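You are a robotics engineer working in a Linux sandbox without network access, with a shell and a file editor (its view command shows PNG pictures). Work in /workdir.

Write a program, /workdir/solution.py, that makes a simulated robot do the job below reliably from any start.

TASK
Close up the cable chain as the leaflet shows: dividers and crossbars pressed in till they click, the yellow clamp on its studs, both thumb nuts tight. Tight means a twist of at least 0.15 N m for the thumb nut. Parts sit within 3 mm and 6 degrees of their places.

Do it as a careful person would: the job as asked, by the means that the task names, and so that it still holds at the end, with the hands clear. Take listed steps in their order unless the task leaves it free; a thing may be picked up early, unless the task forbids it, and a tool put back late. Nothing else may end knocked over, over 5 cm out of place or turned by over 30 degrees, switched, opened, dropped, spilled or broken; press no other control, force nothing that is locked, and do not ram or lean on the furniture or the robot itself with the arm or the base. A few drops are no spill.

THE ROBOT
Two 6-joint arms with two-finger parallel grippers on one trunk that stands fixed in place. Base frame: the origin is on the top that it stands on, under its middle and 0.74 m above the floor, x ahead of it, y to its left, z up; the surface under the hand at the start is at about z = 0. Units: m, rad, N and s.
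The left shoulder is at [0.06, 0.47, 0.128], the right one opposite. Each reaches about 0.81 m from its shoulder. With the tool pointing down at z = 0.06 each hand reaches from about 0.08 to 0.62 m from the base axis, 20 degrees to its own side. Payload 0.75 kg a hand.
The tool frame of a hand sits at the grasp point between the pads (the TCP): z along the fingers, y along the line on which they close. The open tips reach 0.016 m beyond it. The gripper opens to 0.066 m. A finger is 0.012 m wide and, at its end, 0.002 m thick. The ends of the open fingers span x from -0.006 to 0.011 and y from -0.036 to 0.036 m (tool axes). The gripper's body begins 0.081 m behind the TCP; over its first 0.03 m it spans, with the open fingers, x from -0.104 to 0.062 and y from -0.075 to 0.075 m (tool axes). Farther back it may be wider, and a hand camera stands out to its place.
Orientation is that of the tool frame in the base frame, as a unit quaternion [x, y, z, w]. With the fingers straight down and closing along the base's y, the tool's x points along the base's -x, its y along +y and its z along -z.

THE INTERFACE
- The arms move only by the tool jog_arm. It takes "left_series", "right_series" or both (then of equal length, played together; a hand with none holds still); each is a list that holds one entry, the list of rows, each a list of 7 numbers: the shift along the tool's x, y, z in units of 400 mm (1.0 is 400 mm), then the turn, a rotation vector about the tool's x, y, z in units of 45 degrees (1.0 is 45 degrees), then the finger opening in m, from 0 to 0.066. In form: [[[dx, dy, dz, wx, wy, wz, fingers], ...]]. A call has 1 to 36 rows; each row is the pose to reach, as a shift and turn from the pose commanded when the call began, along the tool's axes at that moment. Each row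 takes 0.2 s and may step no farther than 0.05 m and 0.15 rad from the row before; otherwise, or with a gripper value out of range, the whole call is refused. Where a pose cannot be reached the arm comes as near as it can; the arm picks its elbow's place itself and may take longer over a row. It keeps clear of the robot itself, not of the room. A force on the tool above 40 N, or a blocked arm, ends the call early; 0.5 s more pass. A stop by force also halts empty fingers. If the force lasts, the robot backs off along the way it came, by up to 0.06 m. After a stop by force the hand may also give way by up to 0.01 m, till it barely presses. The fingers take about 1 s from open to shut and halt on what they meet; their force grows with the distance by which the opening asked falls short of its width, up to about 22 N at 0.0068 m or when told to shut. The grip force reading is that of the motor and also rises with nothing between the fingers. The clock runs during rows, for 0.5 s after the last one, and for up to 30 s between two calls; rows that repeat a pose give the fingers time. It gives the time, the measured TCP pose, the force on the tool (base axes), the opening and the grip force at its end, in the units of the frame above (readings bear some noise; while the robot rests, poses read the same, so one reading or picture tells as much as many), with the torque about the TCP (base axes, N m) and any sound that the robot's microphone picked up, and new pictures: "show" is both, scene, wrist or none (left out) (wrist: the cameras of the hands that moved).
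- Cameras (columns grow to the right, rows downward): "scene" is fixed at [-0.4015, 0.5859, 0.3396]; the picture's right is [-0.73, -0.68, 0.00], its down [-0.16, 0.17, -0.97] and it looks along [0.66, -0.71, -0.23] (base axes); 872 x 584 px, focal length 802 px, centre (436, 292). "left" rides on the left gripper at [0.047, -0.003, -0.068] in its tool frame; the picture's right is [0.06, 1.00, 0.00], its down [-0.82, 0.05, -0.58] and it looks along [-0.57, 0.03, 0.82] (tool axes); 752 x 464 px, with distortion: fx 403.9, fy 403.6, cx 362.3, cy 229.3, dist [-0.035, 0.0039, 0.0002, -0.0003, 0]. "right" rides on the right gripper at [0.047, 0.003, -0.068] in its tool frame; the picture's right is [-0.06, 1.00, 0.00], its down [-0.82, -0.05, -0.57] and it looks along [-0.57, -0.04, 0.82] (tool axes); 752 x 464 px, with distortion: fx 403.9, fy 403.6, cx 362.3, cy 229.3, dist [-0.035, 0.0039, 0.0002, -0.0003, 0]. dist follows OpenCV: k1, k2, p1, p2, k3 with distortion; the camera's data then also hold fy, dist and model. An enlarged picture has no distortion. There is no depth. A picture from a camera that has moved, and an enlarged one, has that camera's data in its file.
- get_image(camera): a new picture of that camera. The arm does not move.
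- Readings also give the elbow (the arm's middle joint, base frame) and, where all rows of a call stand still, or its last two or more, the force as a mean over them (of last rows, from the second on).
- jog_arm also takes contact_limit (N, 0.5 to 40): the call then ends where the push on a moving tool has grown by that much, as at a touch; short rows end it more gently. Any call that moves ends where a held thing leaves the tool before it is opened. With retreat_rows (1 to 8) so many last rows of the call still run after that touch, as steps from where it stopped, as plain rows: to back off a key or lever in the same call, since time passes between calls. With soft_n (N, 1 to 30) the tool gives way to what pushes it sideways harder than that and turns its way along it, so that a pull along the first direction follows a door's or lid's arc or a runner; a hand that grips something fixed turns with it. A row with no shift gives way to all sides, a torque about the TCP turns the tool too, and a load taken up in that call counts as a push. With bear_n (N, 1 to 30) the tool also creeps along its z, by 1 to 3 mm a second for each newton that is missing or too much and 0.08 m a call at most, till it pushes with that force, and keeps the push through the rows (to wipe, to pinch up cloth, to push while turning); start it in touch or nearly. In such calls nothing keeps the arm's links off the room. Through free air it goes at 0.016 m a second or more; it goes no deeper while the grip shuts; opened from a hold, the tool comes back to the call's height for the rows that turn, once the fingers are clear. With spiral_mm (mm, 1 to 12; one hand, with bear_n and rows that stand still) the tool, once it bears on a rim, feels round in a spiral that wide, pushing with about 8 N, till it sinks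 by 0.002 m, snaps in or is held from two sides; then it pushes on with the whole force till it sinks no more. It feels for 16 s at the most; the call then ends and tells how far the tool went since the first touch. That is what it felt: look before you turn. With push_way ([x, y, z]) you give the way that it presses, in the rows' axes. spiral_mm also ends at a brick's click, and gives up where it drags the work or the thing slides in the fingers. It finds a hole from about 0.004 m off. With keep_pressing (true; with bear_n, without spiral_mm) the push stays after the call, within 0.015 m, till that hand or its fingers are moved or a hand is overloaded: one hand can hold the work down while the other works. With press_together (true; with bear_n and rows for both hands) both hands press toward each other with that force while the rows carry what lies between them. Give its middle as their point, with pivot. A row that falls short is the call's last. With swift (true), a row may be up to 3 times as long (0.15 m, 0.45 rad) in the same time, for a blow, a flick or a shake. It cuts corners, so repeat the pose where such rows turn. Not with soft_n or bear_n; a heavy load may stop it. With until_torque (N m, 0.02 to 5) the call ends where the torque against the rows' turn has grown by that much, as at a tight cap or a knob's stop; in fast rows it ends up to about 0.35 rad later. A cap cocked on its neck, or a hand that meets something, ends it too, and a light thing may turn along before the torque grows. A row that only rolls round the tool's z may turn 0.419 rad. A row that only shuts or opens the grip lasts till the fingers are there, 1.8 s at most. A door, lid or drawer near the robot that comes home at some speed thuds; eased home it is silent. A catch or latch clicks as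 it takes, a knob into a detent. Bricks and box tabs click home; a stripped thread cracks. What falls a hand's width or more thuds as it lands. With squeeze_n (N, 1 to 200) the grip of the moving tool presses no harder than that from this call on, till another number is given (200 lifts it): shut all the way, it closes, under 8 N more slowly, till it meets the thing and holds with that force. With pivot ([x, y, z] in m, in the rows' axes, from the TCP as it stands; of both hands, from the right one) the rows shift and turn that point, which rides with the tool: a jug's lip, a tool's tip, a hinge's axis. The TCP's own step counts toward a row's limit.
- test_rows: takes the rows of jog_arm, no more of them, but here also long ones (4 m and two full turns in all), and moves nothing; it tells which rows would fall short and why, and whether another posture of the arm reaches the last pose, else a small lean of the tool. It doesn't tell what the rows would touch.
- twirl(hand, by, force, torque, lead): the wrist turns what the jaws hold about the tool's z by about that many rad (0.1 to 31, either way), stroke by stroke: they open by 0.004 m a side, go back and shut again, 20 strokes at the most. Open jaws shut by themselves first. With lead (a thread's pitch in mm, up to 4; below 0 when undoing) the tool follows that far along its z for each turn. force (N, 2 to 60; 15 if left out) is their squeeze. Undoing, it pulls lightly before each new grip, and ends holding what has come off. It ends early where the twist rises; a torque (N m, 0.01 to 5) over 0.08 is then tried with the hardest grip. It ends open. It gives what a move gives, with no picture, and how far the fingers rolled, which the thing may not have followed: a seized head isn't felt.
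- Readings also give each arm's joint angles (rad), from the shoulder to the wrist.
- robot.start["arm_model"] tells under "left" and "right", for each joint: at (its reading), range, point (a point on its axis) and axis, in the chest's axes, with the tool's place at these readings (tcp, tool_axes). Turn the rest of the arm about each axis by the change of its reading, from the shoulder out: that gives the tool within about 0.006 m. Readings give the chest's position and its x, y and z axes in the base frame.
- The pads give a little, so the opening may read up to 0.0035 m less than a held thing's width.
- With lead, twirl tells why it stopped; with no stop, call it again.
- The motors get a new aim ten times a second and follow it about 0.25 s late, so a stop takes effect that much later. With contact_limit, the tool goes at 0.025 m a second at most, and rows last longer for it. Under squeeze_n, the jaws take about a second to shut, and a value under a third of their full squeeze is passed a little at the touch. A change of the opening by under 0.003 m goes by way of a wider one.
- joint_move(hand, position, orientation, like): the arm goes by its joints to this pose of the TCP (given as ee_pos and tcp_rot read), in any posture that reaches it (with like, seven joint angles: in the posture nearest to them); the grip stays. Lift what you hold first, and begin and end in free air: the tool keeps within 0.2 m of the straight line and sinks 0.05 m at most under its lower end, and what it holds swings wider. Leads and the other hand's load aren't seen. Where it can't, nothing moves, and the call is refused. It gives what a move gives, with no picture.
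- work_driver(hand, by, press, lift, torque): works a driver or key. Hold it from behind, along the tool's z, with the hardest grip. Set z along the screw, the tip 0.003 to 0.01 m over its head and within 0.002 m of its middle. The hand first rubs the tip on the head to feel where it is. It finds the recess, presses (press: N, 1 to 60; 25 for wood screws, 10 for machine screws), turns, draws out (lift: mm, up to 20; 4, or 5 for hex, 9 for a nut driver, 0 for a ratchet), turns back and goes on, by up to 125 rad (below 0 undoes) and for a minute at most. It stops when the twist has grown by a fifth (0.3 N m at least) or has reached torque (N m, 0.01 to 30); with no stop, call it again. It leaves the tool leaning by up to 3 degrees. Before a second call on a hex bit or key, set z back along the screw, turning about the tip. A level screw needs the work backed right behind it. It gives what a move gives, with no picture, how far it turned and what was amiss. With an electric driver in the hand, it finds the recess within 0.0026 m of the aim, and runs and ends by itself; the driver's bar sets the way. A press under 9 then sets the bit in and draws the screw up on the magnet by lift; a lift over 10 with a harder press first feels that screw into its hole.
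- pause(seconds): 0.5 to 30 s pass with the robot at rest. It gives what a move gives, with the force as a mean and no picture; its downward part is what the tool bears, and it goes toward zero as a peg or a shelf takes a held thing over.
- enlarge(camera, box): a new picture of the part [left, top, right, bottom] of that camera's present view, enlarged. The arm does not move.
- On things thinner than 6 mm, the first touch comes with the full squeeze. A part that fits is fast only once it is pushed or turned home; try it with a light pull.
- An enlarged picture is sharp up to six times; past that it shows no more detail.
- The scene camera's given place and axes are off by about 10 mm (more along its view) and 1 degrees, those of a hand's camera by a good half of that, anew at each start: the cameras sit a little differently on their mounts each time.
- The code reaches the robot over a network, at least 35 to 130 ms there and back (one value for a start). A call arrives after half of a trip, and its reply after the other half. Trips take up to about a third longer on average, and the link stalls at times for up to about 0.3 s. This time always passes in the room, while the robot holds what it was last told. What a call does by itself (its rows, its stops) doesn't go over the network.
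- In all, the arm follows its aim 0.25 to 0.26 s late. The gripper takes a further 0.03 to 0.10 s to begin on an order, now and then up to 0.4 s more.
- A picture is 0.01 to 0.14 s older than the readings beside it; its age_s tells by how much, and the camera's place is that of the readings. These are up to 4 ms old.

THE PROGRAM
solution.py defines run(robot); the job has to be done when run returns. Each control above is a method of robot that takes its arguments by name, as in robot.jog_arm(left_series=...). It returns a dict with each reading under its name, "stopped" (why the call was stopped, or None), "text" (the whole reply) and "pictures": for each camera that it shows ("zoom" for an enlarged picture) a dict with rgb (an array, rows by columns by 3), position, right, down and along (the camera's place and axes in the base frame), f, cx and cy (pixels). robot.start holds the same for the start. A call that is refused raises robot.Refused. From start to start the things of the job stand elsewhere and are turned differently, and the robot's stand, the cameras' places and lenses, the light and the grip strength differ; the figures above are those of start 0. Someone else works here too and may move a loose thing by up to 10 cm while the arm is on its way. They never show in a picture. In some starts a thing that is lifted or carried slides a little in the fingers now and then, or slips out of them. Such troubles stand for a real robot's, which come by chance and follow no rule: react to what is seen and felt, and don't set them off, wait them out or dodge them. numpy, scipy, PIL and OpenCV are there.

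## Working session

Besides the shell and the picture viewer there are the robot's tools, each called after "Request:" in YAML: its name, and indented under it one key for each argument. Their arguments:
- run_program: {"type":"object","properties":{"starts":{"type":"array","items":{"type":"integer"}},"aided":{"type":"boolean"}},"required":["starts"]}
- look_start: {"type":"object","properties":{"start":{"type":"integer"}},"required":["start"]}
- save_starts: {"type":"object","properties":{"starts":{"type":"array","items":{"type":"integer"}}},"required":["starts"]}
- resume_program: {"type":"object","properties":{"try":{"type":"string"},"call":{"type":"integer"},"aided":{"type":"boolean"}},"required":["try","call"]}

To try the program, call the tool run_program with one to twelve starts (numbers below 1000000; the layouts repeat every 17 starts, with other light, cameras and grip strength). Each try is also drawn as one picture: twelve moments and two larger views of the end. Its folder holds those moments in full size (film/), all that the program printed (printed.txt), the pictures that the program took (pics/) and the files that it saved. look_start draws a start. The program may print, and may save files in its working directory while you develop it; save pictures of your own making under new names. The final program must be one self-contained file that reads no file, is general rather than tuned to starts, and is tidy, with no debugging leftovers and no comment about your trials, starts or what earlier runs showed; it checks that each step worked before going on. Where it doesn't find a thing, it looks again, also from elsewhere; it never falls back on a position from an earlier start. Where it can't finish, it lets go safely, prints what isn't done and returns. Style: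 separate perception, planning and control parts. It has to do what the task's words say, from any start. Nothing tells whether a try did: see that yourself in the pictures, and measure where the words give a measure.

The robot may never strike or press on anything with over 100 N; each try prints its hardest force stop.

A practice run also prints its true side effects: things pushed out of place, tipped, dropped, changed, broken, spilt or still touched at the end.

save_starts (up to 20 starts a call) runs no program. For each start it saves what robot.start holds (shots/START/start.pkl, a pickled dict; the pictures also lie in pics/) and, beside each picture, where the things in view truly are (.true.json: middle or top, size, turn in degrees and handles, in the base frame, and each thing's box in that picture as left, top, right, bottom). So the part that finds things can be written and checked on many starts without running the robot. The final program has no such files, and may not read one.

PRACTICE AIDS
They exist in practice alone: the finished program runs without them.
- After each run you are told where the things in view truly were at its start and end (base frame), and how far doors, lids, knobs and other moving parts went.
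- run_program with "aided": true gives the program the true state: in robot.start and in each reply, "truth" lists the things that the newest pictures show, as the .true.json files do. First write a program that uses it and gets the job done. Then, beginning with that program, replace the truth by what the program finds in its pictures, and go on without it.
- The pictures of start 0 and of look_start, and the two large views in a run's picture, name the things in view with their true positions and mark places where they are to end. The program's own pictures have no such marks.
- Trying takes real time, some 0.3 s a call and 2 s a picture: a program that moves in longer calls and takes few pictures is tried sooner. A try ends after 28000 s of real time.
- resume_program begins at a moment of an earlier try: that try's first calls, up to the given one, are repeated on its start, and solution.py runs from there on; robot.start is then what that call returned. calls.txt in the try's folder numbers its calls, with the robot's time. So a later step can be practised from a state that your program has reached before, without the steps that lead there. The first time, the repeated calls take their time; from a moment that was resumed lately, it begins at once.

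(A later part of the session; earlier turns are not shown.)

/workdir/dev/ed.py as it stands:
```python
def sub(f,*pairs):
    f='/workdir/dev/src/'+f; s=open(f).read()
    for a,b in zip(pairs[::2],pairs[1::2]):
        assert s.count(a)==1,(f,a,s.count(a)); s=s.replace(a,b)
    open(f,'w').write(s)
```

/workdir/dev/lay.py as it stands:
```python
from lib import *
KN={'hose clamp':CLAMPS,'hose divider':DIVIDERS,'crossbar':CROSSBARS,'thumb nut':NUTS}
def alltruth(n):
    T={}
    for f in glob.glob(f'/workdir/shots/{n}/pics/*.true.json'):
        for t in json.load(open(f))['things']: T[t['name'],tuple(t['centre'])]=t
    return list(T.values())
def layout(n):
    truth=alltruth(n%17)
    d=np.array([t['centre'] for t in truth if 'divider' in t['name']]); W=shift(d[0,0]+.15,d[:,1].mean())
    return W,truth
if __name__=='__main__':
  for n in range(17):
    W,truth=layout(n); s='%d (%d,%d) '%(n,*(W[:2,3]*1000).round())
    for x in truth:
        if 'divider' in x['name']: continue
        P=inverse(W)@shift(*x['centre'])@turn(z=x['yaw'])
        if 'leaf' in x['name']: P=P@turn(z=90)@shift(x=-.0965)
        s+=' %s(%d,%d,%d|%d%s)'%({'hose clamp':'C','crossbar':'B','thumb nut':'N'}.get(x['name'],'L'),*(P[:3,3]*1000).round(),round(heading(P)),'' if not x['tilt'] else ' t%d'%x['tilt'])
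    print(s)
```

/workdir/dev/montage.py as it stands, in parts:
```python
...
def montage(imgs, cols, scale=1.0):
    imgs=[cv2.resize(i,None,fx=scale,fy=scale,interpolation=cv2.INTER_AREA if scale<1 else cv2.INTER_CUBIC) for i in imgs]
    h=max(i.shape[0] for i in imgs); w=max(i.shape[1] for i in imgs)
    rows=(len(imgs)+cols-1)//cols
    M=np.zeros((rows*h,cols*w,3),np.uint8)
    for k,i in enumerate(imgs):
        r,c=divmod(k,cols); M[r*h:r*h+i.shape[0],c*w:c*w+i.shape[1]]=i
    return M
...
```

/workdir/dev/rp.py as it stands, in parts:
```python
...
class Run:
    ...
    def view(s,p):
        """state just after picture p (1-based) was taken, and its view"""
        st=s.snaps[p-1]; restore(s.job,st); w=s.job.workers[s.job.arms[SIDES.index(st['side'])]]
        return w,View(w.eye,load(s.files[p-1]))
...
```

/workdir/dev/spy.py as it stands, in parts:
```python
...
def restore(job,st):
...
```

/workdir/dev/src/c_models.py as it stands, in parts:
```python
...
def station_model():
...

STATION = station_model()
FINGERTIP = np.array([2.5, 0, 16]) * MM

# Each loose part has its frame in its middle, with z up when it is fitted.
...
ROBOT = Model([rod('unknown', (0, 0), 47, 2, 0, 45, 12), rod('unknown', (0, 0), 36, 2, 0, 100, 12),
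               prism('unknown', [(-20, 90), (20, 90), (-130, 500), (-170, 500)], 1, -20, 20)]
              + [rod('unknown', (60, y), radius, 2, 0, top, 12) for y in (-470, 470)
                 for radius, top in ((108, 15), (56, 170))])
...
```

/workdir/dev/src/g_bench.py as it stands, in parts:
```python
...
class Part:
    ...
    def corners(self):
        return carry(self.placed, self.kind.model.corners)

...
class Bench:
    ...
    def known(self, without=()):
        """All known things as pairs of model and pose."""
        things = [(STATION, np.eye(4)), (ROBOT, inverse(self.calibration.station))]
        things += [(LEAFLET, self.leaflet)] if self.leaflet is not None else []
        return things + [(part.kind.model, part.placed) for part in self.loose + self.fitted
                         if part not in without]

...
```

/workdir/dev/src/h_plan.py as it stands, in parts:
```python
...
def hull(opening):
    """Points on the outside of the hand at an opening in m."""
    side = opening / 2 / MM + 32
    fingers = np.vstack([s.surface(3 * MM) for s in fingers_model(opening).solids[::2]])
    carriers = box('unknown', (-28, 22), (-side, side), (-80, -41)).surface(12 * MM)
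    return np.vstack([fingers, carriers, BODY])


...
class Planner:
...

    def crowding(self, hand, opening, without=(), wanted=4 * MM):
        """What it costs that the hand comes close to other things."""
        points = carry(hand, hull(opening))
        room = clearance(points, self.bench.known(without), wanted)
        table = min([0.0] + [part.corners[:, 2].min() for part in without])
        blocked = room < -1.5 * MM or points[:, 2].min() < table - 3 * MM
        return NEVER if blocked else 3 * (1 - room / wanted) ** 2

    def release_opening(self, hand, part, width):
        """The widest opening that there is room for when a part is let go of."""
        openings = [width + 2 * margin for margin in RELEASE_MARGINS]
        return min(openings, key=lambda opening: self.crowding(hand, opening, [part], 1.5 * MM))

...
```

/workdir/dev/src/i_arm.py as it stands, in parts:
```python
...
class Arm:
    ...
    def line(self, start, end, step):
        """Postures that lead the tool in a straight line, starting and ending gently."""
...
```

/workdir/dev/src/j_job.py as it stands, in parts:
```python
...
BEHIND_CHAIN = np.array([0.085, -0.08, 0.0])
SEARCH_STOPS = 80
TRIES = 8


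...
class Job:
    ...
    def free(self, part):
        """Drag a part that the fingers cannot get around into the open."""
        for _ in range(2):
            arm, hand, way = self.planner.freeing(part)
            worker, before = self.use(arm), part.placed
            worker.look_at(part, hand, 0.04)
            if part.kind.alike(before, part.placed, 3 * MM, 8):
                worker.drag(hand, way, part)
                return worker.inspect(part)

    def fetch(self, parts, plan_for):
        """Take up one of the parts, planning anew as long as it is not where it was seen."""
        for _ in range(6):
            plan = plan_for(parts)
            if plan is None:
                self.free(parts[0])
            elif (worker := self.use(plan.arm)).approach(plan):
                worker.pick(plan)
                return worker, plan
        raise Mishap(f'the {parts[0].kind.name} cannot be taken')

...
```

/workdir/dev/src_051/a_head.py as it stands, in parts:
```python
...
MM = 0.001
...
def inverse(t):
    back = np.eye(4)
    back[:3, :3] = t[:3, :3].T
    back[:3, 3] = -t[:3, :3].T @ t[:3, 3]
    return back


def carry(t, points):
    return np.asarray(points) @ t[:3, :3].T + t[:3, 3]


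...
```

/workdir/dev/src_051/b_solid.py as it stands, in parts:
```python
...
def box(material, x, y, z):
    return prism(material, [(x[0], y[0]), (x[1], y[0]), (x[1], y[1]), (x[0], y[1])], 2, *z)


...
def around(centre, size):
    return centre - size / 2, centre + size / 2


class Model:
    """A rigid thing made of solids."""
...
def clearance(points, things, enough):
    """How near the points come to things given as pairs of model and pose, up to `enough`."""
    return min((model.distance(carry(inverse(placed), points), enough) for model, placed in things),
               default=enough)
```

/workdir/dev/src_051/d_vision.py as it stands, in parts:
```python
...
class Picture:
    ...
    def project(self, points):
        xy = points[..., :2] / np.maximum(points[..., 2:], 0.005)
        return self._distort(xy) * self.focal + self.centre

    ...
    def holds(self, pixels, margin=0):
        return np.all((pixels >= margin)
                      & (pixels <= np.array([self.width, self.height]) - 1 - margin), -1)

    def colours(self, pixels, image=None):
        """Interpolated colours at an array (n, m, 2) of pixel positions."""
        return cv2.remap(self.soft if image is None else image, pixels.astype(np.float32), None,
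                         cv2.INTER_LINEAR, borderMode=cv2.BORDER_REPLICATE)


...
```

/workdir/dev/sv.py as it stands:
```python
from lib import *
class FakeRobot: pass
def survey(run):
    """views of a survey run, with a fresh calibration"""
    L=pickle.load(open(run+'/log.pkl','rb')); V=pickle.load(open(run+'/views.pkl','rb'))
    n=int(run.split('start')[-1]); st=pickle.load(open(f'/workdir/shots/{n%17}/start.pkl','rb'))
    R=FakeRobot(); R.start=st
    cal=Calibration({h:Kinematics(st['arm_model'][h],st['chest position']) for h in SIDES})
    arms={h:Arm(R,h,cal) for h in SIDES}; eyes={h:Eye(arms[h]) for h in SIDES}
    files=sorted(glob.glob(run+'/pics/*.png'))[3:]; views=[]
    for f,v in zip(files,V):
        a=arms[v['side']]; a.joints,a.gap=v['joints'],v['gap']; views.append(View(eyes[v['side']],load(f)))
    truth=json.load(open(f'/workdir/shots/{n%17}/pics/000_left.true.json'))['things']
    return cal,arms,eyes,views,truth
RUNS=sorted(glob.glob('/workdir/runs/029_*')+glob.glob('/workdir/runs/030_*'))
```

```bash
cd /workdir/dev; cat rp.py | head -50; cat t32.py; python3 lay.py | cut -c1-260
```

```text
from lay import *
KINDS=list(SEATS)
class FR: pass
_src=open(D+'/spy.py').read(); exec(_src[_src.index('def restore'):_src.index('def keep')])
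class Run:
    def __init__(s,name):
        s.dir=glob.glob('/workdir/runs/'+name+'*')[0]; s.n=int(s.dir.split('start')[-1])
        s.snaps=[x for x in pickle.load(open(s.dir+'/snaps.pkl','rb')) if x['tag']=='pic']
        fs=sorted(glob.glob(s.dir+'/pics/*.png')); s.files=fs[len(fs)-len(s.snaps):]
        R=FR(); R.start=pickle.load(open(f'/workdir/shots/{s.n%17}/start.pkl','rb')); s.job=Job(R)
    def view(s,p):
        """state just after picture p (1-based) was taken, and its view"""
        st=s.snaps[p-1]; restore(s.job,st); w=s.job.workers[s.job.arms[SIDES.index(st['side'])]]
        return w,View(w.eye,load(s.files[p-1]))
def crop(view,model,placed,known,size=170,scale=4,draw=True):
    g=view.ground; c=view.picture.project(carry(g@placed,np.zeros(3)))
    im=overlay(view.picture,[(model,g@placed)]+view.before_camera(known),g,which=(0,) if draw else (),scale=scale)
    x0=int(np.clip(c[0]-size/2,0,752-size)); y0=int(np.clip(c[1]-size/2,0,464-size))
    return im[y0*scale:(y0+size)*scale,x0*scale:(x0+size)*scale]
from rp import *
ims=[]
for a in sys.argv[1:]:
    name,p=a.split(':'); R=Run(name); w,v=R.view(int(p)); B=R.job.bench; B.sight(v,[(w.load.kind.model,v.hand@w.grip)] if w.load else [])
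    if w.load: part=Part(w.load.kind,v.hand@w.grip)
    else: part=min(B.loose,key=lambda q:np.linalg.norm(q.placed[:3,3]-carry(v.hand,FINGERTIP)))
    f=B.fit(v,part,STRAYS,(16,6,3)); P=f.placed if f else part.placed; print(a,tw(part.placed),f and (tw(f.placed),f.support,f.count))
    ims.append(overlay(v.picture,[(part.kind.model,v.ground@P)]+v.before_camera(B.known([part])),v.ground,scale=1))
cv2.imwrite('/tmp/m.png',montage(ims,2))
0 (355,-25)  C(-101,-416,9|-126) B(-219,254,4|34) B(-139,332,12|2) B(-95,255,9|-2 t5) B(-3,333,12|-1) B(75,267,9|2 t6) N(98,-15,8|101) N(56,-240,9|-167) L(145,11,133|3)
1 (355,25)  C(-256,-307,9|-81) B(-216,312,4|14) B(-107,333,12|0) B(-55,327,12|1) B(112,283,4|-27) B(37,330,12|-2) N(27,-323,8|81) N(-85,-294,8|-156) L(107,-69,133|0)
2 (305,-25)  C(-203,-256,9|-128) B(-220,287,4|25) B(-107,333,12|0) B(-55,327,12|1) B(-3,333,12|-1) B(119,361,4|1) N(3,-345,8|-35) N(-92,-99,8|-129) L(125,-3,133|2)
3 (405,25)  C(-17,-401,9|-56) B(-230,294,4|-36) B(-107,333,12|0) B(-65,330,12|2) B(-3,333,12|-1) B(136,287,4|9) N(-243,-102,8|117) L(106,-46,133|-2)
4 (355,25)  C(72,-84,9|0) B(-229,318,4|11) B(-96,331,12|0) B(-49,331,12|-2) B(-3,333,12|-1) B(121,315,4|-10) N(-63,-318,8|-153) N(-237,-64,8|-16) L(139,-49,133|0)
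5 (405,-25)  C(-173,-224,9|117) B(-188,238,4|27) B(-102,327,12|0) B(-55,327,12|1) B(-1,331,12|3) B(79,266,9|1 t7) N(-289,50,8|146) N(-308,-213,8|-167) L(113,-63,133|-6)
6 (405,25)  C(-167,-273,9|5) B(-239,316,4|33) B(-116,332,12|3) B(-55,327,12|1) B(-3,329,12|-2) B(125,298,4|-17) N(-109,38,8|-90) N(-91,-152,8|20) L(97,-11,133|6)
7 (355,-25)  C(-185,-318,9|172) B(-270,313,4|6) B(-189,277,10|-22 t7) B(-55,327,12|1) B(-6,327,12|-2) B(150,332,4|-8) N(54,-342,8|-16) N(-150,-195,8|9)
8 (405,125)  C(-285,-306,9|62) B(-253,194,4|23) B(-176,267,9|-10 t6) B(-56,329,12|2) B(113,232,4|0) B(93,368,4|22) N(82,-35,8|-88) N(14,-362,8|-150) L(142,-25,133|0)
9 (405,75)  C(-175,-263,9|-16) B(-255,230,4|15) B(-168,268,10|-4 t6) B(-55,327,12|1) B(-15,327,12|1) B(108,284,4|-13) N(-8,-305,8|-55) N(-2,-423,8|15) L(104,-113,133|6)
10 (305,-75)  C(-90,-262,9|-164) B(-244,324,4|-12) B(-107,333,12|0) B(-48,329,12|2) B(-4,331,12|-4) B(175,297,4|-4) N(75,-16,8|-8) N(30,-310,8|-176) L(140,9,133|-1)
11 (405,-25)  C(78,-381,9|159) B(-253,316,4|-37) B(-107,333,12|0) B(-45,333,12|1) B(-3,333,12|-1) B(145,339,4|7) N(-74,-300,8|-158) N(-75,-381,8|131) L(134,-29,133|2)
12 (305,25)  C(-86,-418,9|39) B(-263,230,4|2) B(-122,328,12|-2) B(-55,330,12|0) B(-3,333,12|-1) B(169,299,4|-11) N(135,-433,8|-75) N(-234,-71,8|128) L(106,-127,133|-5)
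13 (355,25)  C(-1,-346,9|-51) B(-180,253,8|22 t23) B(-107,333,12|0) B(-69,329,12|0) B(-3,333,12|-1) B(175,194,4|-4) N(-94,-281,8|166) N(-283,-112,8|166) L(139,-98,133|1)
14 (405,-75)  C(-270,-190,9|-175) B(-187,248,4|27) B(-107,333,12|0) B(-55,327,12|1) B(-3,333,12|-1) B(134,278,4|14) N(-31,-389,8|135) N(-227,-49,8|106)
15 (405,25)  C(-195,-283,9|-75) B(-161,256,9|10 t5) B(-107,333,12|0) B(-55,327,12|1) B(-3,333,12|-1) B(171,291,4|-12) N(-86,-29,8|50) N(51,-381,8|102) L(119,-7,133|-1)
16 (305,75)  C(141,-374,9|-160) B(-233,243,4|24) B(-107,333,12|0) B(-63,328,12|1) B(-3,333,12|-1) B(118,292,4|-13) N(65,-310,8|99) N(89,-102,8|-125) L(149,-68,133|1)
```

```bash
cd /workdir/dev; cat > t54.py <<'E'
from rp import *
ims=[]
xs=np.arange(-260,200,1.0); ys=np.arange(220,440,1.0)
for a in sys.argv[1:]:
    R=Run(a); best=None
    for p in range(13,len(R.snaps)+1):
        st=R.snaps[p-1]
        if st['side']!='left' or st['workers'][0][1] is not None: continue
        restore(R.job,st); w=R.job.workers[R.job.arms[0]]
        tip=w.arm.fingertips
        if tip[1]<.25 or tip[2]<.06: continue
        w,v=R.view(p)
        P=np.stack([*np.meshgrid(xs,ys),np.full((len(ys),len(xs)),8.)],-1)*MM
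        px=v.picture.project(carry(v.ground,P)); ok=v.picture.holds(px)
        sc=ok[60:160,90:350].mean()
        if best is None or sc>best[0]: best=(sc,p,v.picture.colours(px)*ok[...,None])
    im=cv2.resize(best[2][...,::-1].astype(np.uint8),None,fx=1.6,fy=1.6)
    for x in range(-250,200,50): cv2.line(im,(int((x+260)*1.6),0),(int((x+260)*1.6),14),(0,0,255),1); cv2.putText(im,str(x),(int((x+260)*1.6)+2,12),0,.35,(0,0,255))
    for y in range(240,440,20): cv2.line(im,(0,int((y-220)*1.6)),(14,int((y-220)*1.6)),(0,0,255),1); cv2.putText(im,str(y),(16,int((y-220)*1.6)+4),0,.35,(0,0,255))
    cv2.putText(im,a+' p%d'%best[1],(60,340),0,.5,(0,255,255)); ims.append(im)
cv2.imwrite('/tmp/m.png',montage(ims,2))
E
python3 t54.py 046_start214 046_start215 046_start216 049_start218 049_start222 049_start224
```

```text
(no output)
```

View /tmp/m.png

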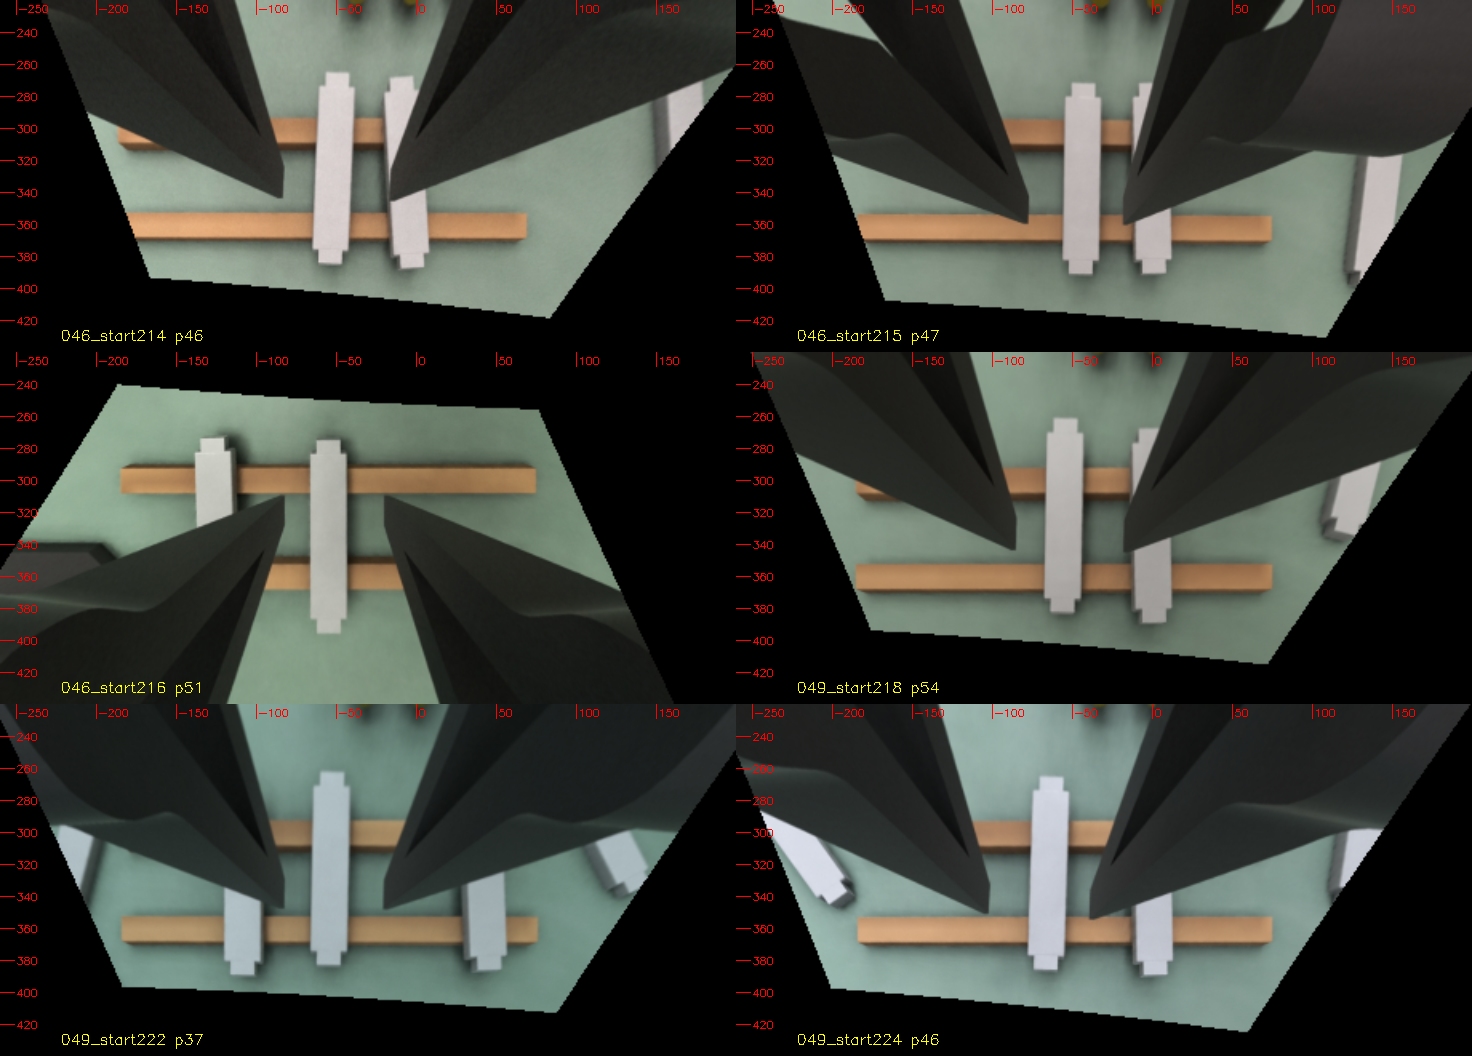

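```bash
cd /workdir/dev; cat src/a_head.py | sed -n 1,40p; sed -n 1,30p src/b_solid.py; sed -n 75,108p src/b_solid.py; sed -n 140,264p src/d_vision.py; sed -n 165,227p src/f_find.py
```

```text
"""Close up a cable chain: dividers, crossbars, hose clamp and thumb nuts.

The arms are soft and read their own pose only roughly, so every precise move is steered by the
hand cameras: solid models of the parts are fitted to the edges in a picture, and the hand is
moved by the difference between where a part is and where it belongs.
"""
import functools
import itertools
import re

import cv2
import numpy as np
from scipy.spatial.transform import Rotation

MM = 0.001
NEVER = np.inf


class Mishap(Exception):
    """A step did not go as planned."""


class Impasse(Mishap):
    """A step cannot be done, and trying it again would not help."""


# ======================================================================================
# Geometry: poses are 4 x 4 matrices
# ======================================================================================

def pose(position=(0, 0, 0), rotvec=(0, 0, 0)):
    t = np.eye(4)
    t[:3, :3] = Rotation.from_rotvec(rotvec).as_matrix()
    t[:3, 3] = position
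    return t


def shift(x=0.0, y=0.0, z=0.0):
    return pose((x, y, z))

# ======================================================================================
# Models: the things on the bench and the robot
# ======================================================================================

# Typical colours of the materials; every picture gets its own gain and colour cast on top.
COLOURS = {
    'table': (115, 135, 115), 'shade': (56, 64, 55), 'plate': (66, 66, 62), 'grey': (171, 175, 167),
    'floor': (111, 111, 105), 'hole': (30, 32, 29), 'red': (140, 42, 39),
    'green': (66, 150, 98), 'blue': (56, 94, 152), 'brass': (192, 158, 57),
    'yellow': (194, 181, 57), 'steel': (135, 133, 121), 'stud': (118, 118, 107),
    'pin': (96, 96, 87), 'rack': (202, 197, 173), 'orange': (174, 105, 48),
    'finger': (30, 30, 26), 'nut': (70, 70, 66), 'bore': (77, 63, 15),
    'unknown': (100, 100, 100),
}
MATERIAL = {name: index for index, name in enumerate(COLOURS)}


class Solid:
    """A convex body between two matching rings of corners, given in mm."""

    def __init__(self, material, ring_a, ring_b, smooth=False):
        self.material = MATERIAL[material]
        self.corners = np.vstack([ring_a, ring_b]) * MM
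        count = len(ring_a)
        ring = np.arange(count)
        after = (ring + 1) % count
        faces = [[i, j, j + count, i + count] for i, j in zip(ring, after)] + [ring, ring + count]
        middle = self.corners.mean(0)
        self.normals, self.offsets = np.zeros((count + 2, 3)), np.zeros(count + 2)
        for k, face in enumerate(faces):
    """A rigid thing made of solids."""

    def __init__(self, solids):
        self.solids = solids
        self.ends = np.vstack([s.ends for s in solids])
        self.sharp = np.concatenate([s.sharp for s in solids])
        self.owner = np.concatenate([np.full(len(s.ends), k) for k, s in enumerate(solids)])
        self.side_normals = np.vstack([s.normals[s.sides] for s in solids])
        self.corners = np.vstack([s.corners for s in solids])
        self.first_corner = np.cumsum([0] + [len(s.corners) for s in solids[:-1]])
        self.normals = np.vstack([s.normals for s in solids])
        self.offsets = np.concatenate([s.offsets for s in solids])
        self.first_face = np.cumsum([0] + [len(s.offsets) for s in solids[:-1]])
        self.low, self.high = self.corners.min(0), self.corners.max(0)

    def surface(self):
        return np.vstack([solid.surface(4 * MM) for solid in self.solids])

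    def distance(self, points, enough):
        """How near the points come to the model, up to `enough`; negative if one is inside."""
        near = points[np.all((points > self.low - enough) & (points < self.high + enough), 1)]
        if not len(near):
            return enough
        beyond = self.normals @ near.T - self.offsets[:, None]
        return min(enough, np.maximum.reduceat(beyond, self.first_face).min())


def clearance(points, things, enough):
    """How near the points come to things given as pairs of model and pose, up to `enough`."""
    return min((model.distance(carry(inverse(placed), points), enough) for model, placed in things),
               default=enough)


        facing = np.einsum('esk,ek->es', model.side_normals, eye - model.ends[:, 0]) > 0
        edges = np.flatnonzero(np.where(model.sharp, facing.any(1), facing.sum(1) == 1))
        ends = carry(placed, model.ends[edges])
        length = np.linalg.norm(ends[:, 1] - ends[:, 0], axis=1)
        probes = np.maximum(3, length / (0.4 * MM)).astype(int)
        edge = np.repeat(np.arange(len(edges)), probes)
        first = np.cumsum(probes) - probes
        along = (np.arange(len(edge)) - first[edge] + 0.5) / probes[edge]
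        points = ends[edge, 0] + along[:, None] * (ends[edge, 1] - ends[edge, 0])
        pixels = picture.project(points)
        steps = np.r_[0, np.linalg.norm(np.diff(pixels, axis=0), axis=1)]
        steps[first] = steps[first + 1]
        usable = (points[:, 2] > 0.02) & picture.holds(pixels, 4)
        marks = np.floor(np.cumsum(steps * usable) / spacing)
        chosen = np.r_[False, np.diff(marks) > 0]
        return edges[edge[chosen]], along[chosen]

    def match(self, picture, placed, reach):
        """Look up to `reach` pixels across each edge for the colour step that it should make.

        Returns for each point the offsets of the likeliest steps, how well each one matches
        (0 to 1) and how crisp it is.
        """
        pixels = picture.project(carry(placed, self.points))
        offsets = np.arange(-reach - 3, reach + 3.1, 0.5)
        line = pixels[:, None] + offsets[None, :, None] * self.normals[:, None]
        aside = 1.2 * (self.normals[:, ::-1] * [1, -1])[:, None]
        profile = (picture.colours(line - aside) + picture.colours(line)
                   + picture.colours(line + aside)) / 3
        logs = np.log(profile + 12)
        before, after = logs[:, 2:-10], logs[:, 10:-2]
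        cast = np.median(np.r_[logs[:, :len(offsets) // 2 - 3].mean(1) - self.colours[0],
                               logs[:, len(offsets) // 2 + 4:].mean(1) - self.colours[1]], axis=0)
        wanted = (self.colours[1] - self.colours[0]) @ SHADOWLESS
        step = np.einsum('ntk,nk->nt', (after - before) @ SHADOWLESS,
                         wanted / np.square(wanted).sum(1, keepdims=True))
        step[self.crease] = np.abs(step[self.crease])
        misfit = 0.0
        for seen, colour in ((before, self.colours[0]), (after, self.colours[1])):
            error = seen - (colour + cast)[:, None]
            light = error @ LUMINANCE
            misfit += (light / 0.7) ** 2 + np.square((error - light[..., None]) / 0.45).sum(2)
        way = unit(profile[:, 10:-2] - profile[:, 2:-10])
        slope = np.einsum('ntk,ntk->nt', profile[:, 7:-5] - profile[:, 5:-7], way)
        a, b, c = slope[:, :-2], slope[:, 1:-1], slope[:, 2:]
        distinct = np.linalg.norm(after - before, axis=2) > 0.15
        score = (np.clip(step, 0, 1) * np.exp(-misfit / 2) * distinct)[:, 1:-1]
        score *= (b >= a) & (b > c) & (b > 2.0) & (score > 0.06) & picture.holds(line[:, 7:-7], 2)
        places = offsets[7:-7] + np.clip(0.25 * (a - c) / np.minimum(a - 2 * b + c, -1e-6), -1, 1)
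        best = np.argsort(-score, axis=1)[:, :1 + reach // 3]
        return (np.take_along_axis(values, best, 1)
                for values in (places, score, np.clip(b / 12, 0.1, 1)))

    def rates(self, picture, placed):
        """How far each point moves across its edge (pixels) with each change of the pose."""
        seen = carry(placed, self.points)
        across = self.normals * picture.focal / seen[:, 2:]
        pull = np.c_[across, -(across * seen[:, :2]).sum(1) / seen[:, 2]] @ placed[:3, :3]
        return np.c_[pull, np.cross(self.points, pull)]

    def shares(self):
        """Weights by which all directions of the outline count alike, and creases less."""
        spread = np.linalg.inv(self.normals.T @ self.normals + 10 * np.eye(2))
        rarity = np.einsum('nk,nk->n', self.normals @ spread, self.normals)
        rarity[self.crease] *= 0.3
        return rarity / rarity.sum()


class Fit:
    """The pose of a thing, and how well a picture bears it out.

    `support` is the share of its outline that was found, `count` the number of those points.
    """

    def __init__(self, placed, support=0.0, count=0, doubt=np.eye(6)):
        self.placed, self.support, self.count, self.doubt = placed, support, count, doubt
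        self.merit = support ** 2 * count


SCATTER = np.vstack([np.zeros(6), np.random.default_rng(0).standard_normal((47, 6))])


def settle(picture, outline, placed, guess, prior, reach):
    """Bring an outline onto the edges within `reach` pixels of it.

    Robust Gauss-Newton steps run from many scattered poses at once, and the best outcome wins.
    """
    places, score, crispness = outline.match(picture, placed, reach)
    weight = crispness * score / (score.max(1, keepdims=True) + 1e-9)
    rates = outline.rates(picture, placed)
    products = np.einsum('ni,nj->nij', rates, rates).reshape(-1, 36)
    strayed = twist_of(inverse(guess) @ placed)
    spread = np.linalg.inv(products.mean(0).reshape(6, 6) / (0.3 * reach) ** 2 + prior)
    steps = SCATTER[:1 if reach <= 3 else None] @ np.linalg.cholesky(spread).T
    for scale in np.geomspace(max(0.3 * reach, 1.5), 0.9, 8):
        error = (steps @ rates.T)[..., None] - places
        trust = weight / np.square(scale + np.square(error) / scale)
        normal = (trust.sum(2) @ products).reshape(-1, 6, 6) + prior
        slope = (trust * error).sum(2) @ rates + (steps + strayed) @ prior
        steps -= np.linalg.solve(normal, slope[..., None])[..., 0]
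    error = np.abs((steps @ rates.T)[..., None] - places)
    merit = (np.sqrt(score) * np.exp(-np.square(error) / 2)).max(2) @ outline.shares()
    surprise = ((steps + strayed) @ prior * (steps + strayed)).sum(1)
    best = np.argmax(merit - 0.05 * np.log1p(surprise / 4))
    agree = np.any((score > 0) & (error[best] < 1.0), 1)
    return Fit(placed @ pose(*np.split(steps[best], 2)), agree @ outline.shares(), agree.sum(),
               np.linalg.inv(normal[best]))


def fit_edges(picture, model, guess, slack, others=(), ground=None, reaches=(12, 6, 3),
              start=None, spacing=5.0):
    """Fit a model's pose in the camera frame to the edges in a picture.

    `slack` tells how far (m and rad, in the model's axes) the pose may lie from `guess`, as six
    numbers or as a covariance. Without `ground` the table is the model's own x-y plane.
    """
    prior = np.linalg.inv(slack if np.ndim(slack) == 2 else np.diag(np.square(slack)))
    fit = Fit(guess if start is None else start)
    for reach in reaches:
        outline = Outline(picture, [(model, fit.placed), *others],
                          fit.placed if ground is None else ground, spacing=spacing)
        if len(outline.points) < 8:
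            return Fit(guess)
        fit = settle(picture, outline, fit.placed, guess, prior, reach)
    return fit
                + [(model, ground @ placed) for model, placed in known])

    def fit(self, model, guess, slack, known, start=None, **options):
        """Fit a model to the picture, beginning at `start` or else at the guess."""
        ground = self.ground
        fit = fit_edges(self.picture, model, ground @ guess, slack, self.before_camera(known),
                        None if model is STATION else ground,
                        start=None if start is None else ground @ start, **options)
        return Fit(inverse(ground) @ fit.placed, fit.support, fit.count, fit.doubt)


class Tones:
    """The tones seen in a view, beside those to be expected from what is known."""

    STEP = 2.0

    def __init__(self, view, known):
        picture, self.ground = view.picture, view.ground
        shape = (int(picture.height / self.STEP), int(picture.width / self.STEP))
        self.lens = np.eye(3)
        self.lens[:2] = np.c_[np.diag(picture.focal), picture.centre] / self.STEP
        rays = np.stack([*np.indices(shape)[::-1], np.ones(shape)], -1) @ np.linalg.inv(self.lens).T
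        self.rays, hits = rays, Hits(rays.reshape(-1, 3), view.before_camera(known), self.ground)
        descent = rays @ self.ground[:3, 2]
        self.heights = inverse(self.ground)[2, 3] + descent * hits.depth.reshape(shape)
        blind = (((hits.thing == 0) | (hits.material == MATERIAL['unknown'])).reshape(shape)
                 | (descent > -0.42 * np.linalg.norm(rays, axis=-1)))
        self.clear = cv2.dilate(blind.astype(np.uint8), np.ones((5, 5))) == 0
        seen = np.log(picture.colours(picture.project(rays)) + 12) @ TONE_AXES
        bare = seen[self.clear & (hits.thing == -1).reshape(shape)]
        table = PALETTE[MATERIAL['table']] @ TONE_AXES
        self.expected = (hits.expected() @ TONE_AXES - table).reshape(seen.shape)
        for spread in ((0.9, 0.11, 1.2), (0.15, 0.05, 0.6), (0.08, 0.04, 0.4)):
            alike = bare[np.all(np.abs(bare - table) < spread, 1)]
            table = np.median(alike, 0) if len(alike) > 50 else table
        self.seen = seen - table

    def unexplained(self, tone):
        """The pixels that show a tone although nothing known there has it."""
        explained = has_tone(self.expected, tone, 0.06) & (self.heights > 0.5 * MM)
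        return self.clear & has_tone(self.seen, tone) & ~explained

    def blobs(self, tone):
        """The rays through each of the largest patches of unexplained pixels."""
        mask = self.unexplained(tone).astype(np.uint8)
        mask = cv2.morphologyEx(mask, cv2.MORPH_OPEN, np.ones((3, 3)))
        labels = cv2.connectedComponents(cv2.dilate(mask, np.ones((7, 7))))[1] * mask
        sizes = np.bincount(labels[labels > 0])
        return [self.rays[labels == label] for label in np.argsort(-sizes)[:3] if sizes[label] > 50]

    def chart(self, tone, height):
        """Where a tone shows at a height: 1 if nothing known explains it, -1 where it is plainly
        absent, and 0 where that cannot be told."""
        absent = self.clear & ~has_tone(self.seen, tone) & (self.heights < 0.012)
        votes = 1.0 * self.unexplained(tone) - absent
        cells = np.array([[0, CELL, CHART[0, 0, 0]], [CELL, 0, CHART[0, 0, 1]],
                          [0, 0, height], [0, 0, 1]])
        return cv2.warpPerspective(
            votes.astype(np.float32), self.lens @ self.ground[:3] @ cells, CHART.shape[1::-1],
            flags=cv2.INTER_LINEAR | cv2.WARP_INVERSE_MAP)

    def charts(self, pattern):
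        return {tone: self.chart(tone, pattern.height) for tone in pattern.tones}
```

```bash
cd /workdir/dev; sed -n 130,166p src/f_find.py; cat lay.py; grep -l "discover" t*.py; cat ed.py
```

```text
    def find_mount(self, views):
        """Measure the mount by the outline of the fingers. Tells whether they were recognised."""
        offsets = np.vstack([np.zeros(3), np.eye(3), -np.eye(3)]) * 7 * MM
        best = max((fit_edges(view.picture, fingers_model(view.gap), self.mount,
                              [8 * MM] * 3 + [0.006] * 3, reaches=(30, 12, 5, 3), spacing=3,
                              ground=self.mount @ shift(z=0.2) @ turn(x=180),
                              start=shift(*offset) @ self.mount)
                    for view in views for offset in offsets), key=lambda fit: fit.count)
        if best.support > 0.5:
            self.mount = best.placed
        return best.support > 0.5


class View:
    """A hand camera's picture. Its poses are in the station's frame as that is known by now.

    `known` is a list of the things known to be there, as pairs of model and pose.
    """

    def __init__(self, eye, picture):
        self.eye, self.picture = eye, picture
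        self.joints, self.gap = eye.arm.joints, eye.arm.gap

    @property
    def hand(self):
        return self.eye.arm.hand_at(self.joints)

    @property
    def ground(self):
        """The station's pose in the camera frame."""
        return self.eye.mount @ inverse(self.hand)

    def before_camera(self, known):
        ground = self.ground
        return ([(fingers_model(self.gap), self.eye.mount)]
                + [(model, ground @ placed) for model, placed in known])

from lib import *
KN={'hose clamp':CLAMPS,'hose divider':DIVIDERS,'crossbar':CROSSBARS,'thumb nut':NUTS}
def alltruth(n):
    T={}
    for f in glob.glob(f'/workdir/shots/{n}/pics/*.true.json'):
        for t in json.load(open(f))['things']: T[t['name'],tuple(t['centre'])]=t
    return list(T.values())
def layout(n):
    truth=alltruth(n%17)
    d=np.array([t['centre'] for t in truth if 'divider' in t['name']]); W=shift(d[0,0]+.15,d[:,1].mean())
    return W,truth
if __name__=='__main__':
  for n in range(17):
    W,truth=layout(n); s='%d (%d,%d) '%(n,*(W[:2,3]*1000).round())
    for x in truth:
        if 'divider' in x['name']: continue
        P=inverse(W)@shift(*x['centre'])@turn(z=x['yaw'])
        if 'leaf' in x['name']: P=P@turn(z=90)@shift(x=-.0965)
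        s+=' %s(%d,%d,%d|%d%s)'%({'hose clamp':'C','crossbar':'B','thumb nut':'N'}.get(x['name'],'L'),*(P[:3,3]*1000).round(),round(heading(P)),'' if not x['tilt'] else ' t%d'%x['tilt'])
    print(s)
t17.py
t48.py
def sub(f,*pairs):
    f='/workdir/dev/src/'+f; s=open(f).read()
    for a,b in zip(pairs[::2],pairs[1::2]):
        assert s.count(a)==1,(f,a,s.count(a)); s=s.replace(a,b)
    open(f,'w').write(s)
```

```bash
cd /workdir/dev; cat t17.py; cat t48.py; cat >> t54.py <<'E'
for im in ims:
    g=lambda x,y: im[int((y-220)*1.6)-3:int((y-220)*1.6)+3,int((x+260)*1.6)-6:int((x+260)*1.6)+6].reshape(-1,3).mean(0)[::-1]
    for xy in ((62,360),(62,300)):
        w,t=g(*xy),g(62,xy[1]+22)
        if w[0]>w[2]*1.3 and t[1]>90: print(w,t,(w+12)/(t+12)*(np.array([115,135,115])+12)-12)
E
python3 t54.py 046_start214 046_start215 046_start216 049_start218 049_start222 049_start224
```

```text
from sv import *
KN={'hose clamp':CLAMPS,'hose divider':DIVIDERS,'crossbar':CROSSBARS,'thumb nut':NUTS}
def alltruth(n):
    T={}
    for f in glob.glob(f'/workdir/shots/{n}/pics/*.true.json'):
        for t in json.load(open(f))['things']: T[t['name'],tuple(t['centre'])]=t
    return list(T.values())
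for run in RUNS[int(sys.argv[1])::int(sys.argv[2])]:
    cal,arms,eyes,views,_=survey(run); truth=alltruth(int(run[-3:])%17)
    d=np.array([t['centre'] for t in truth if 'divider' in t['name']]); W=shift(d[0,0]+.15,d[:,1].mean())
    B=Bench(cal); t=time.time(); ok=[]
    for h in SIDES:
        vs=[v for v in views if v.eye is eyes[h]]
        ok+=[eyes[h].find_mount(vs[:4:3]),B.find_station(vs)]
    t1=time.time(); B.find_leaflet(views); t2=time.time()
    B.find_dividers(views[2::3]); B.discover(views,SEATS)
    print(run[-3:],all(ok),tw(inverse(W)@cal.station).round(1),'t %.1f %.1f %.1f'%(t1-t,t2-t1,time.time()-t2),[B.missing(k) for k in SEATS])
    used=[]; out=''
    for x in truth:
        P=inverse(W)@shift(*x['centre'])@turn(z=x['yaw'])
        if 'leaf' in x['name']:
            out+=' leaflet %s'%(None if B.leaflet is None else tw(inverse(P@turn(z=90)@shift(x=-.0965))@B.leaflet)[[0,1,5]].round(0)); continue
        c=[p for p in B.loose if p.kind is KN[x['name']] and np.linalg.norm((p.placed-P)[:3,3])<0.03]
        if not c: out+=' MISS %s %s'%(x['name'],(P[:3,3]*1000).round(0)); continue
        used.append(c[0]); e=(c[0].placed-P)[:3,3]*1000
        if np.abs(e).max()>4: out+=' %s%s'%(x['name'][:5],e.round(0))
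    for p in B.loose:
        if p not in used: out+=' EXTRA %s %s'%(p.kind.name,(p.placed[:3,3]*1000).round(0))
    print('    ',out)
from rp import *
import time
rng=np.random.default_rng(0); n=0; t=time.time()
for name in sys.argv[1:]:
    R=Run(name)
    for p in rng.choice(np.arange(14,len(R.snaps)),8,replace=False):
        w,v=R.view(int(p)); B=R.job.bench
        if w.load: continue
        B.sight(v)
        for kind in KINDS:
            before=list(B.loose); B.last_lost[kind]=np.zeros(3); B.discover([v],kind,anyhow=True); n+=1
            for q in B.loose[len(before):]: print(name,p,kind.name,q.placed[:3,3]*1000,'tilt %.0f'%tilt(q.placed))
            B.loose=before
print(n,'calls %.1fs each'%((time.time()-t)/n))
[193.31 141.62  98.71] [137.82 152.1  136.28] [162.03 125.62  82.82]
[173.07 124.53  86.57] [118.83 134.04 117.83] [167.65 125.42  84.42]
[170.65 130.99  86.53] [106.49 124.79 105.65] [183.78 141.66  94.36]
[159.39 116.11  79.62] [108.76 125.33 109.19] [168.24 125.13  84.01]
[146.33 119.08  85.64] [ 99.12 126.94 115.25] [168.95 126.68  85.45]
[180.26 139.15 102.86] [122.62 146.92 138.35] [169.37 127.82  85.02]
```

```bash
cd /workdir/dev; cp -r src src_061; cat > _e.py <<'E'
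from ed import sub
sub('b_solid.py',"""'bore': (77, 63, 15),
""","""'bore': (77, 63, 15), 'wood': (168, 126, 85),
""")
sub('c_models.py',"""STATION = station_model()
""","""STATION = station_model()
BAR_RESTS = Model([box('wood', (-185, 75), around(y, 16), (0, 8)) for y in (300, 360)])
""")
sub('g_bench.py',"""        things = [(STATION, np.eye(4)), (ROBOT, inverse(self.calibration.station))]
""","""        things = [(STATION, np.eye(4)), (BAR_RESTS, np.eye(4)),
                  (ROBOT, inverse(self.calibration.station))]
""","""    @property
    def slack(self):""","""    @property
    def bottom(self):
        return self.corners[:, 2].min()

    @property
    def slack(self):""")
sub('h_plan.py','''    def crowding(self, hand, opening, without=(), wanted=4 * MM):
        """What it costs that the hand comes close to other things."""
        points = carry(hand, hull(opening))
        room = clearance(points, self.bench.known(without), wanted)
        table = min([0.0] + [part.corners[:, 2].min() for part in without])
        blocked = room < -1.5 * MM or points[:, 2].min() < table - 3 * MM
''','''    def crowding(self, hand, opening, without=(), wanted=4 * MM):
        """What it costs that the hand comes close to other things than the given parts.

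        The fingertips may land on the table, and on the rests if those parts lie on them.
        """
        points = carry(hand, hull(opening))
        floor = min((part.bottom for part in without), default=0.0)
        things = [thing for thing in self.bench.known(without)
                  if thing[0] is not BAR_RESTS or floor < BAR_RESTS.high[2] / 2]
        room = clearance(points, things, wanted)
        blocked = room < -1.5 * MM or points[:, 2].min() < min(floor, 0.0) - 3 * MM
''')
sub('j_job.py','''        """Drag a part that the fingers cannot get around into the open."""
''','''        """Drag a part that the fingers cannot get around into the open."""
        part.failed_holds = []
''','''            if plan is None:
                self.free(parts[0])
''','''            if plan is None:
                self.free(parts[0])
            elif len(plan.part.failed_holds) > 1 and plan.part.top < DRAGGABLE_HEIGHT:
                self.free(plan.part)
''','''SEARCH_STOPS = 80
''','''SEARCH_STOPS = 80
DRAGGABLE_HEIGHT = 0.028
''')
E
python3 _e.py; cat sv.py | head -40; cat t18.py
```

```text
from lib import *
class FakeRobot: pass
def survey(run):
    """views of a survey run, with a fresh calibration"""
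    L=pickle.load(open(run+'/log.pkl','rb')); V=pickle.load(open(run+'/views.pkl','rb'))
    n=int(run.split('start')[-1]); st=pickle.load(open(f'/workdir/shots/{n%17}/start.pkl','rb'))
    R=FakeRobot(); R.start=st
    cal=Calibration({h:Kinematics(st['arm_model'][h],st['chest position']) for h in SIDES})
    arms={h:Arm(R,h,cal) for h in SIDES}; eyes={h:Eye(arms[h]) for h in SIDES}
    files=sorted(glob.glob(run+'/pics/*.png'))[3:]; views=[]
    for f,v in zip(files,V):
        a=arms[v['side']]; a.joints,a.gap=v['joints'],v['gap']; views.append(View(eyes[v['side']],load(f)))
    truth=json.load(open(f'/workdir/shots/{n%17}/pics/000_left.true.json'))['things']
    return cal,arms,eyes,views,truth
RUNS=sorted(glob.glob('/workdir/runs/029_*')+glob.glob('/workdir/runs/030_*'))
from lay import *
class FR: pass
Arm.meets_itself=lambda a,h:(q:=a.posture(h)) is not None and (q[2]>2.6 or q[2]>2.5 and clearance(carry(a.calibration.station@h,BODY),[(ROBOT,np.eye(4))],.1)<.025)
def setup(n):
    W,truth=layout(n); st=pickle.load(open(f'/workdir/shots/{n%17}/start.pkl','rb')); R=FR(); R.start=st
    cal=Calibration({h:Kinematics(st['arm_model'][h],st['chest position']) for h in SIDES}); cal.first_guess=W
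    arms=[Arm(R,h,cal,Ear()) for h in SIDES]; B=Bench(cal)
    for x in truth:
        P=inverse(W)@shift(*x['centre'])@turn(z=x['yaw'])
        if 'leaf' in x['name']: B.leaflet=P@turn(z=90)@shift(x=-.0965); B.leaflet[2,3]=0
        else: B.loose.append(Part(KN[x['name']],P))
    return B,arms,Planner(B,arms)
def lean(H): return round(np.degrees(np.arcsin(H[2,0])))
if __name__=='__main__':
  for n in map(int,sys.argv[1:]):
    B,arms,P=setup(n); s='%d '%n; t=time.time()
    for kind,seats in SEATS.items():
        if kind is DIVIDERS:
            for p,q in zip(B.of(kind),seats): p.placed=q; B.loose.remove(p); B.fitted.append(p)
            continue
        s+=' |'
        for seat in seats:
            for _ in range(3):
                parts=[p for p in B.loose if p.kind is kind]
                plan=P.delivery(parts,seat) if parts else None
                if not plan: s+=' NONE'; break
                H=plan.goal@inverse(plan.grip)
                s+=' %s%s%.1f%s%s'%(plan.arm.side[0],'' if plan.final else '~',plan.cost,'/l%d'%lean(H) if lean(H) else '','/m%d'%round(plan.margin*1000) if plan.margin<.005 else '')
                plan.part.placed=plan.goal
                if plan.final: B.loose.remove(plan.part); B.fitted.append(plan.part); break
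            if kind is NUTS:
                a,h,st=P.strokes(seat[:3,3]+[0,0,.002]); s+=' (%s %d %d)'%(a.side[0],heading(h@DOWN),np.degrees(st))
    print(s,'t %.1f'%(time.time()-t))
```

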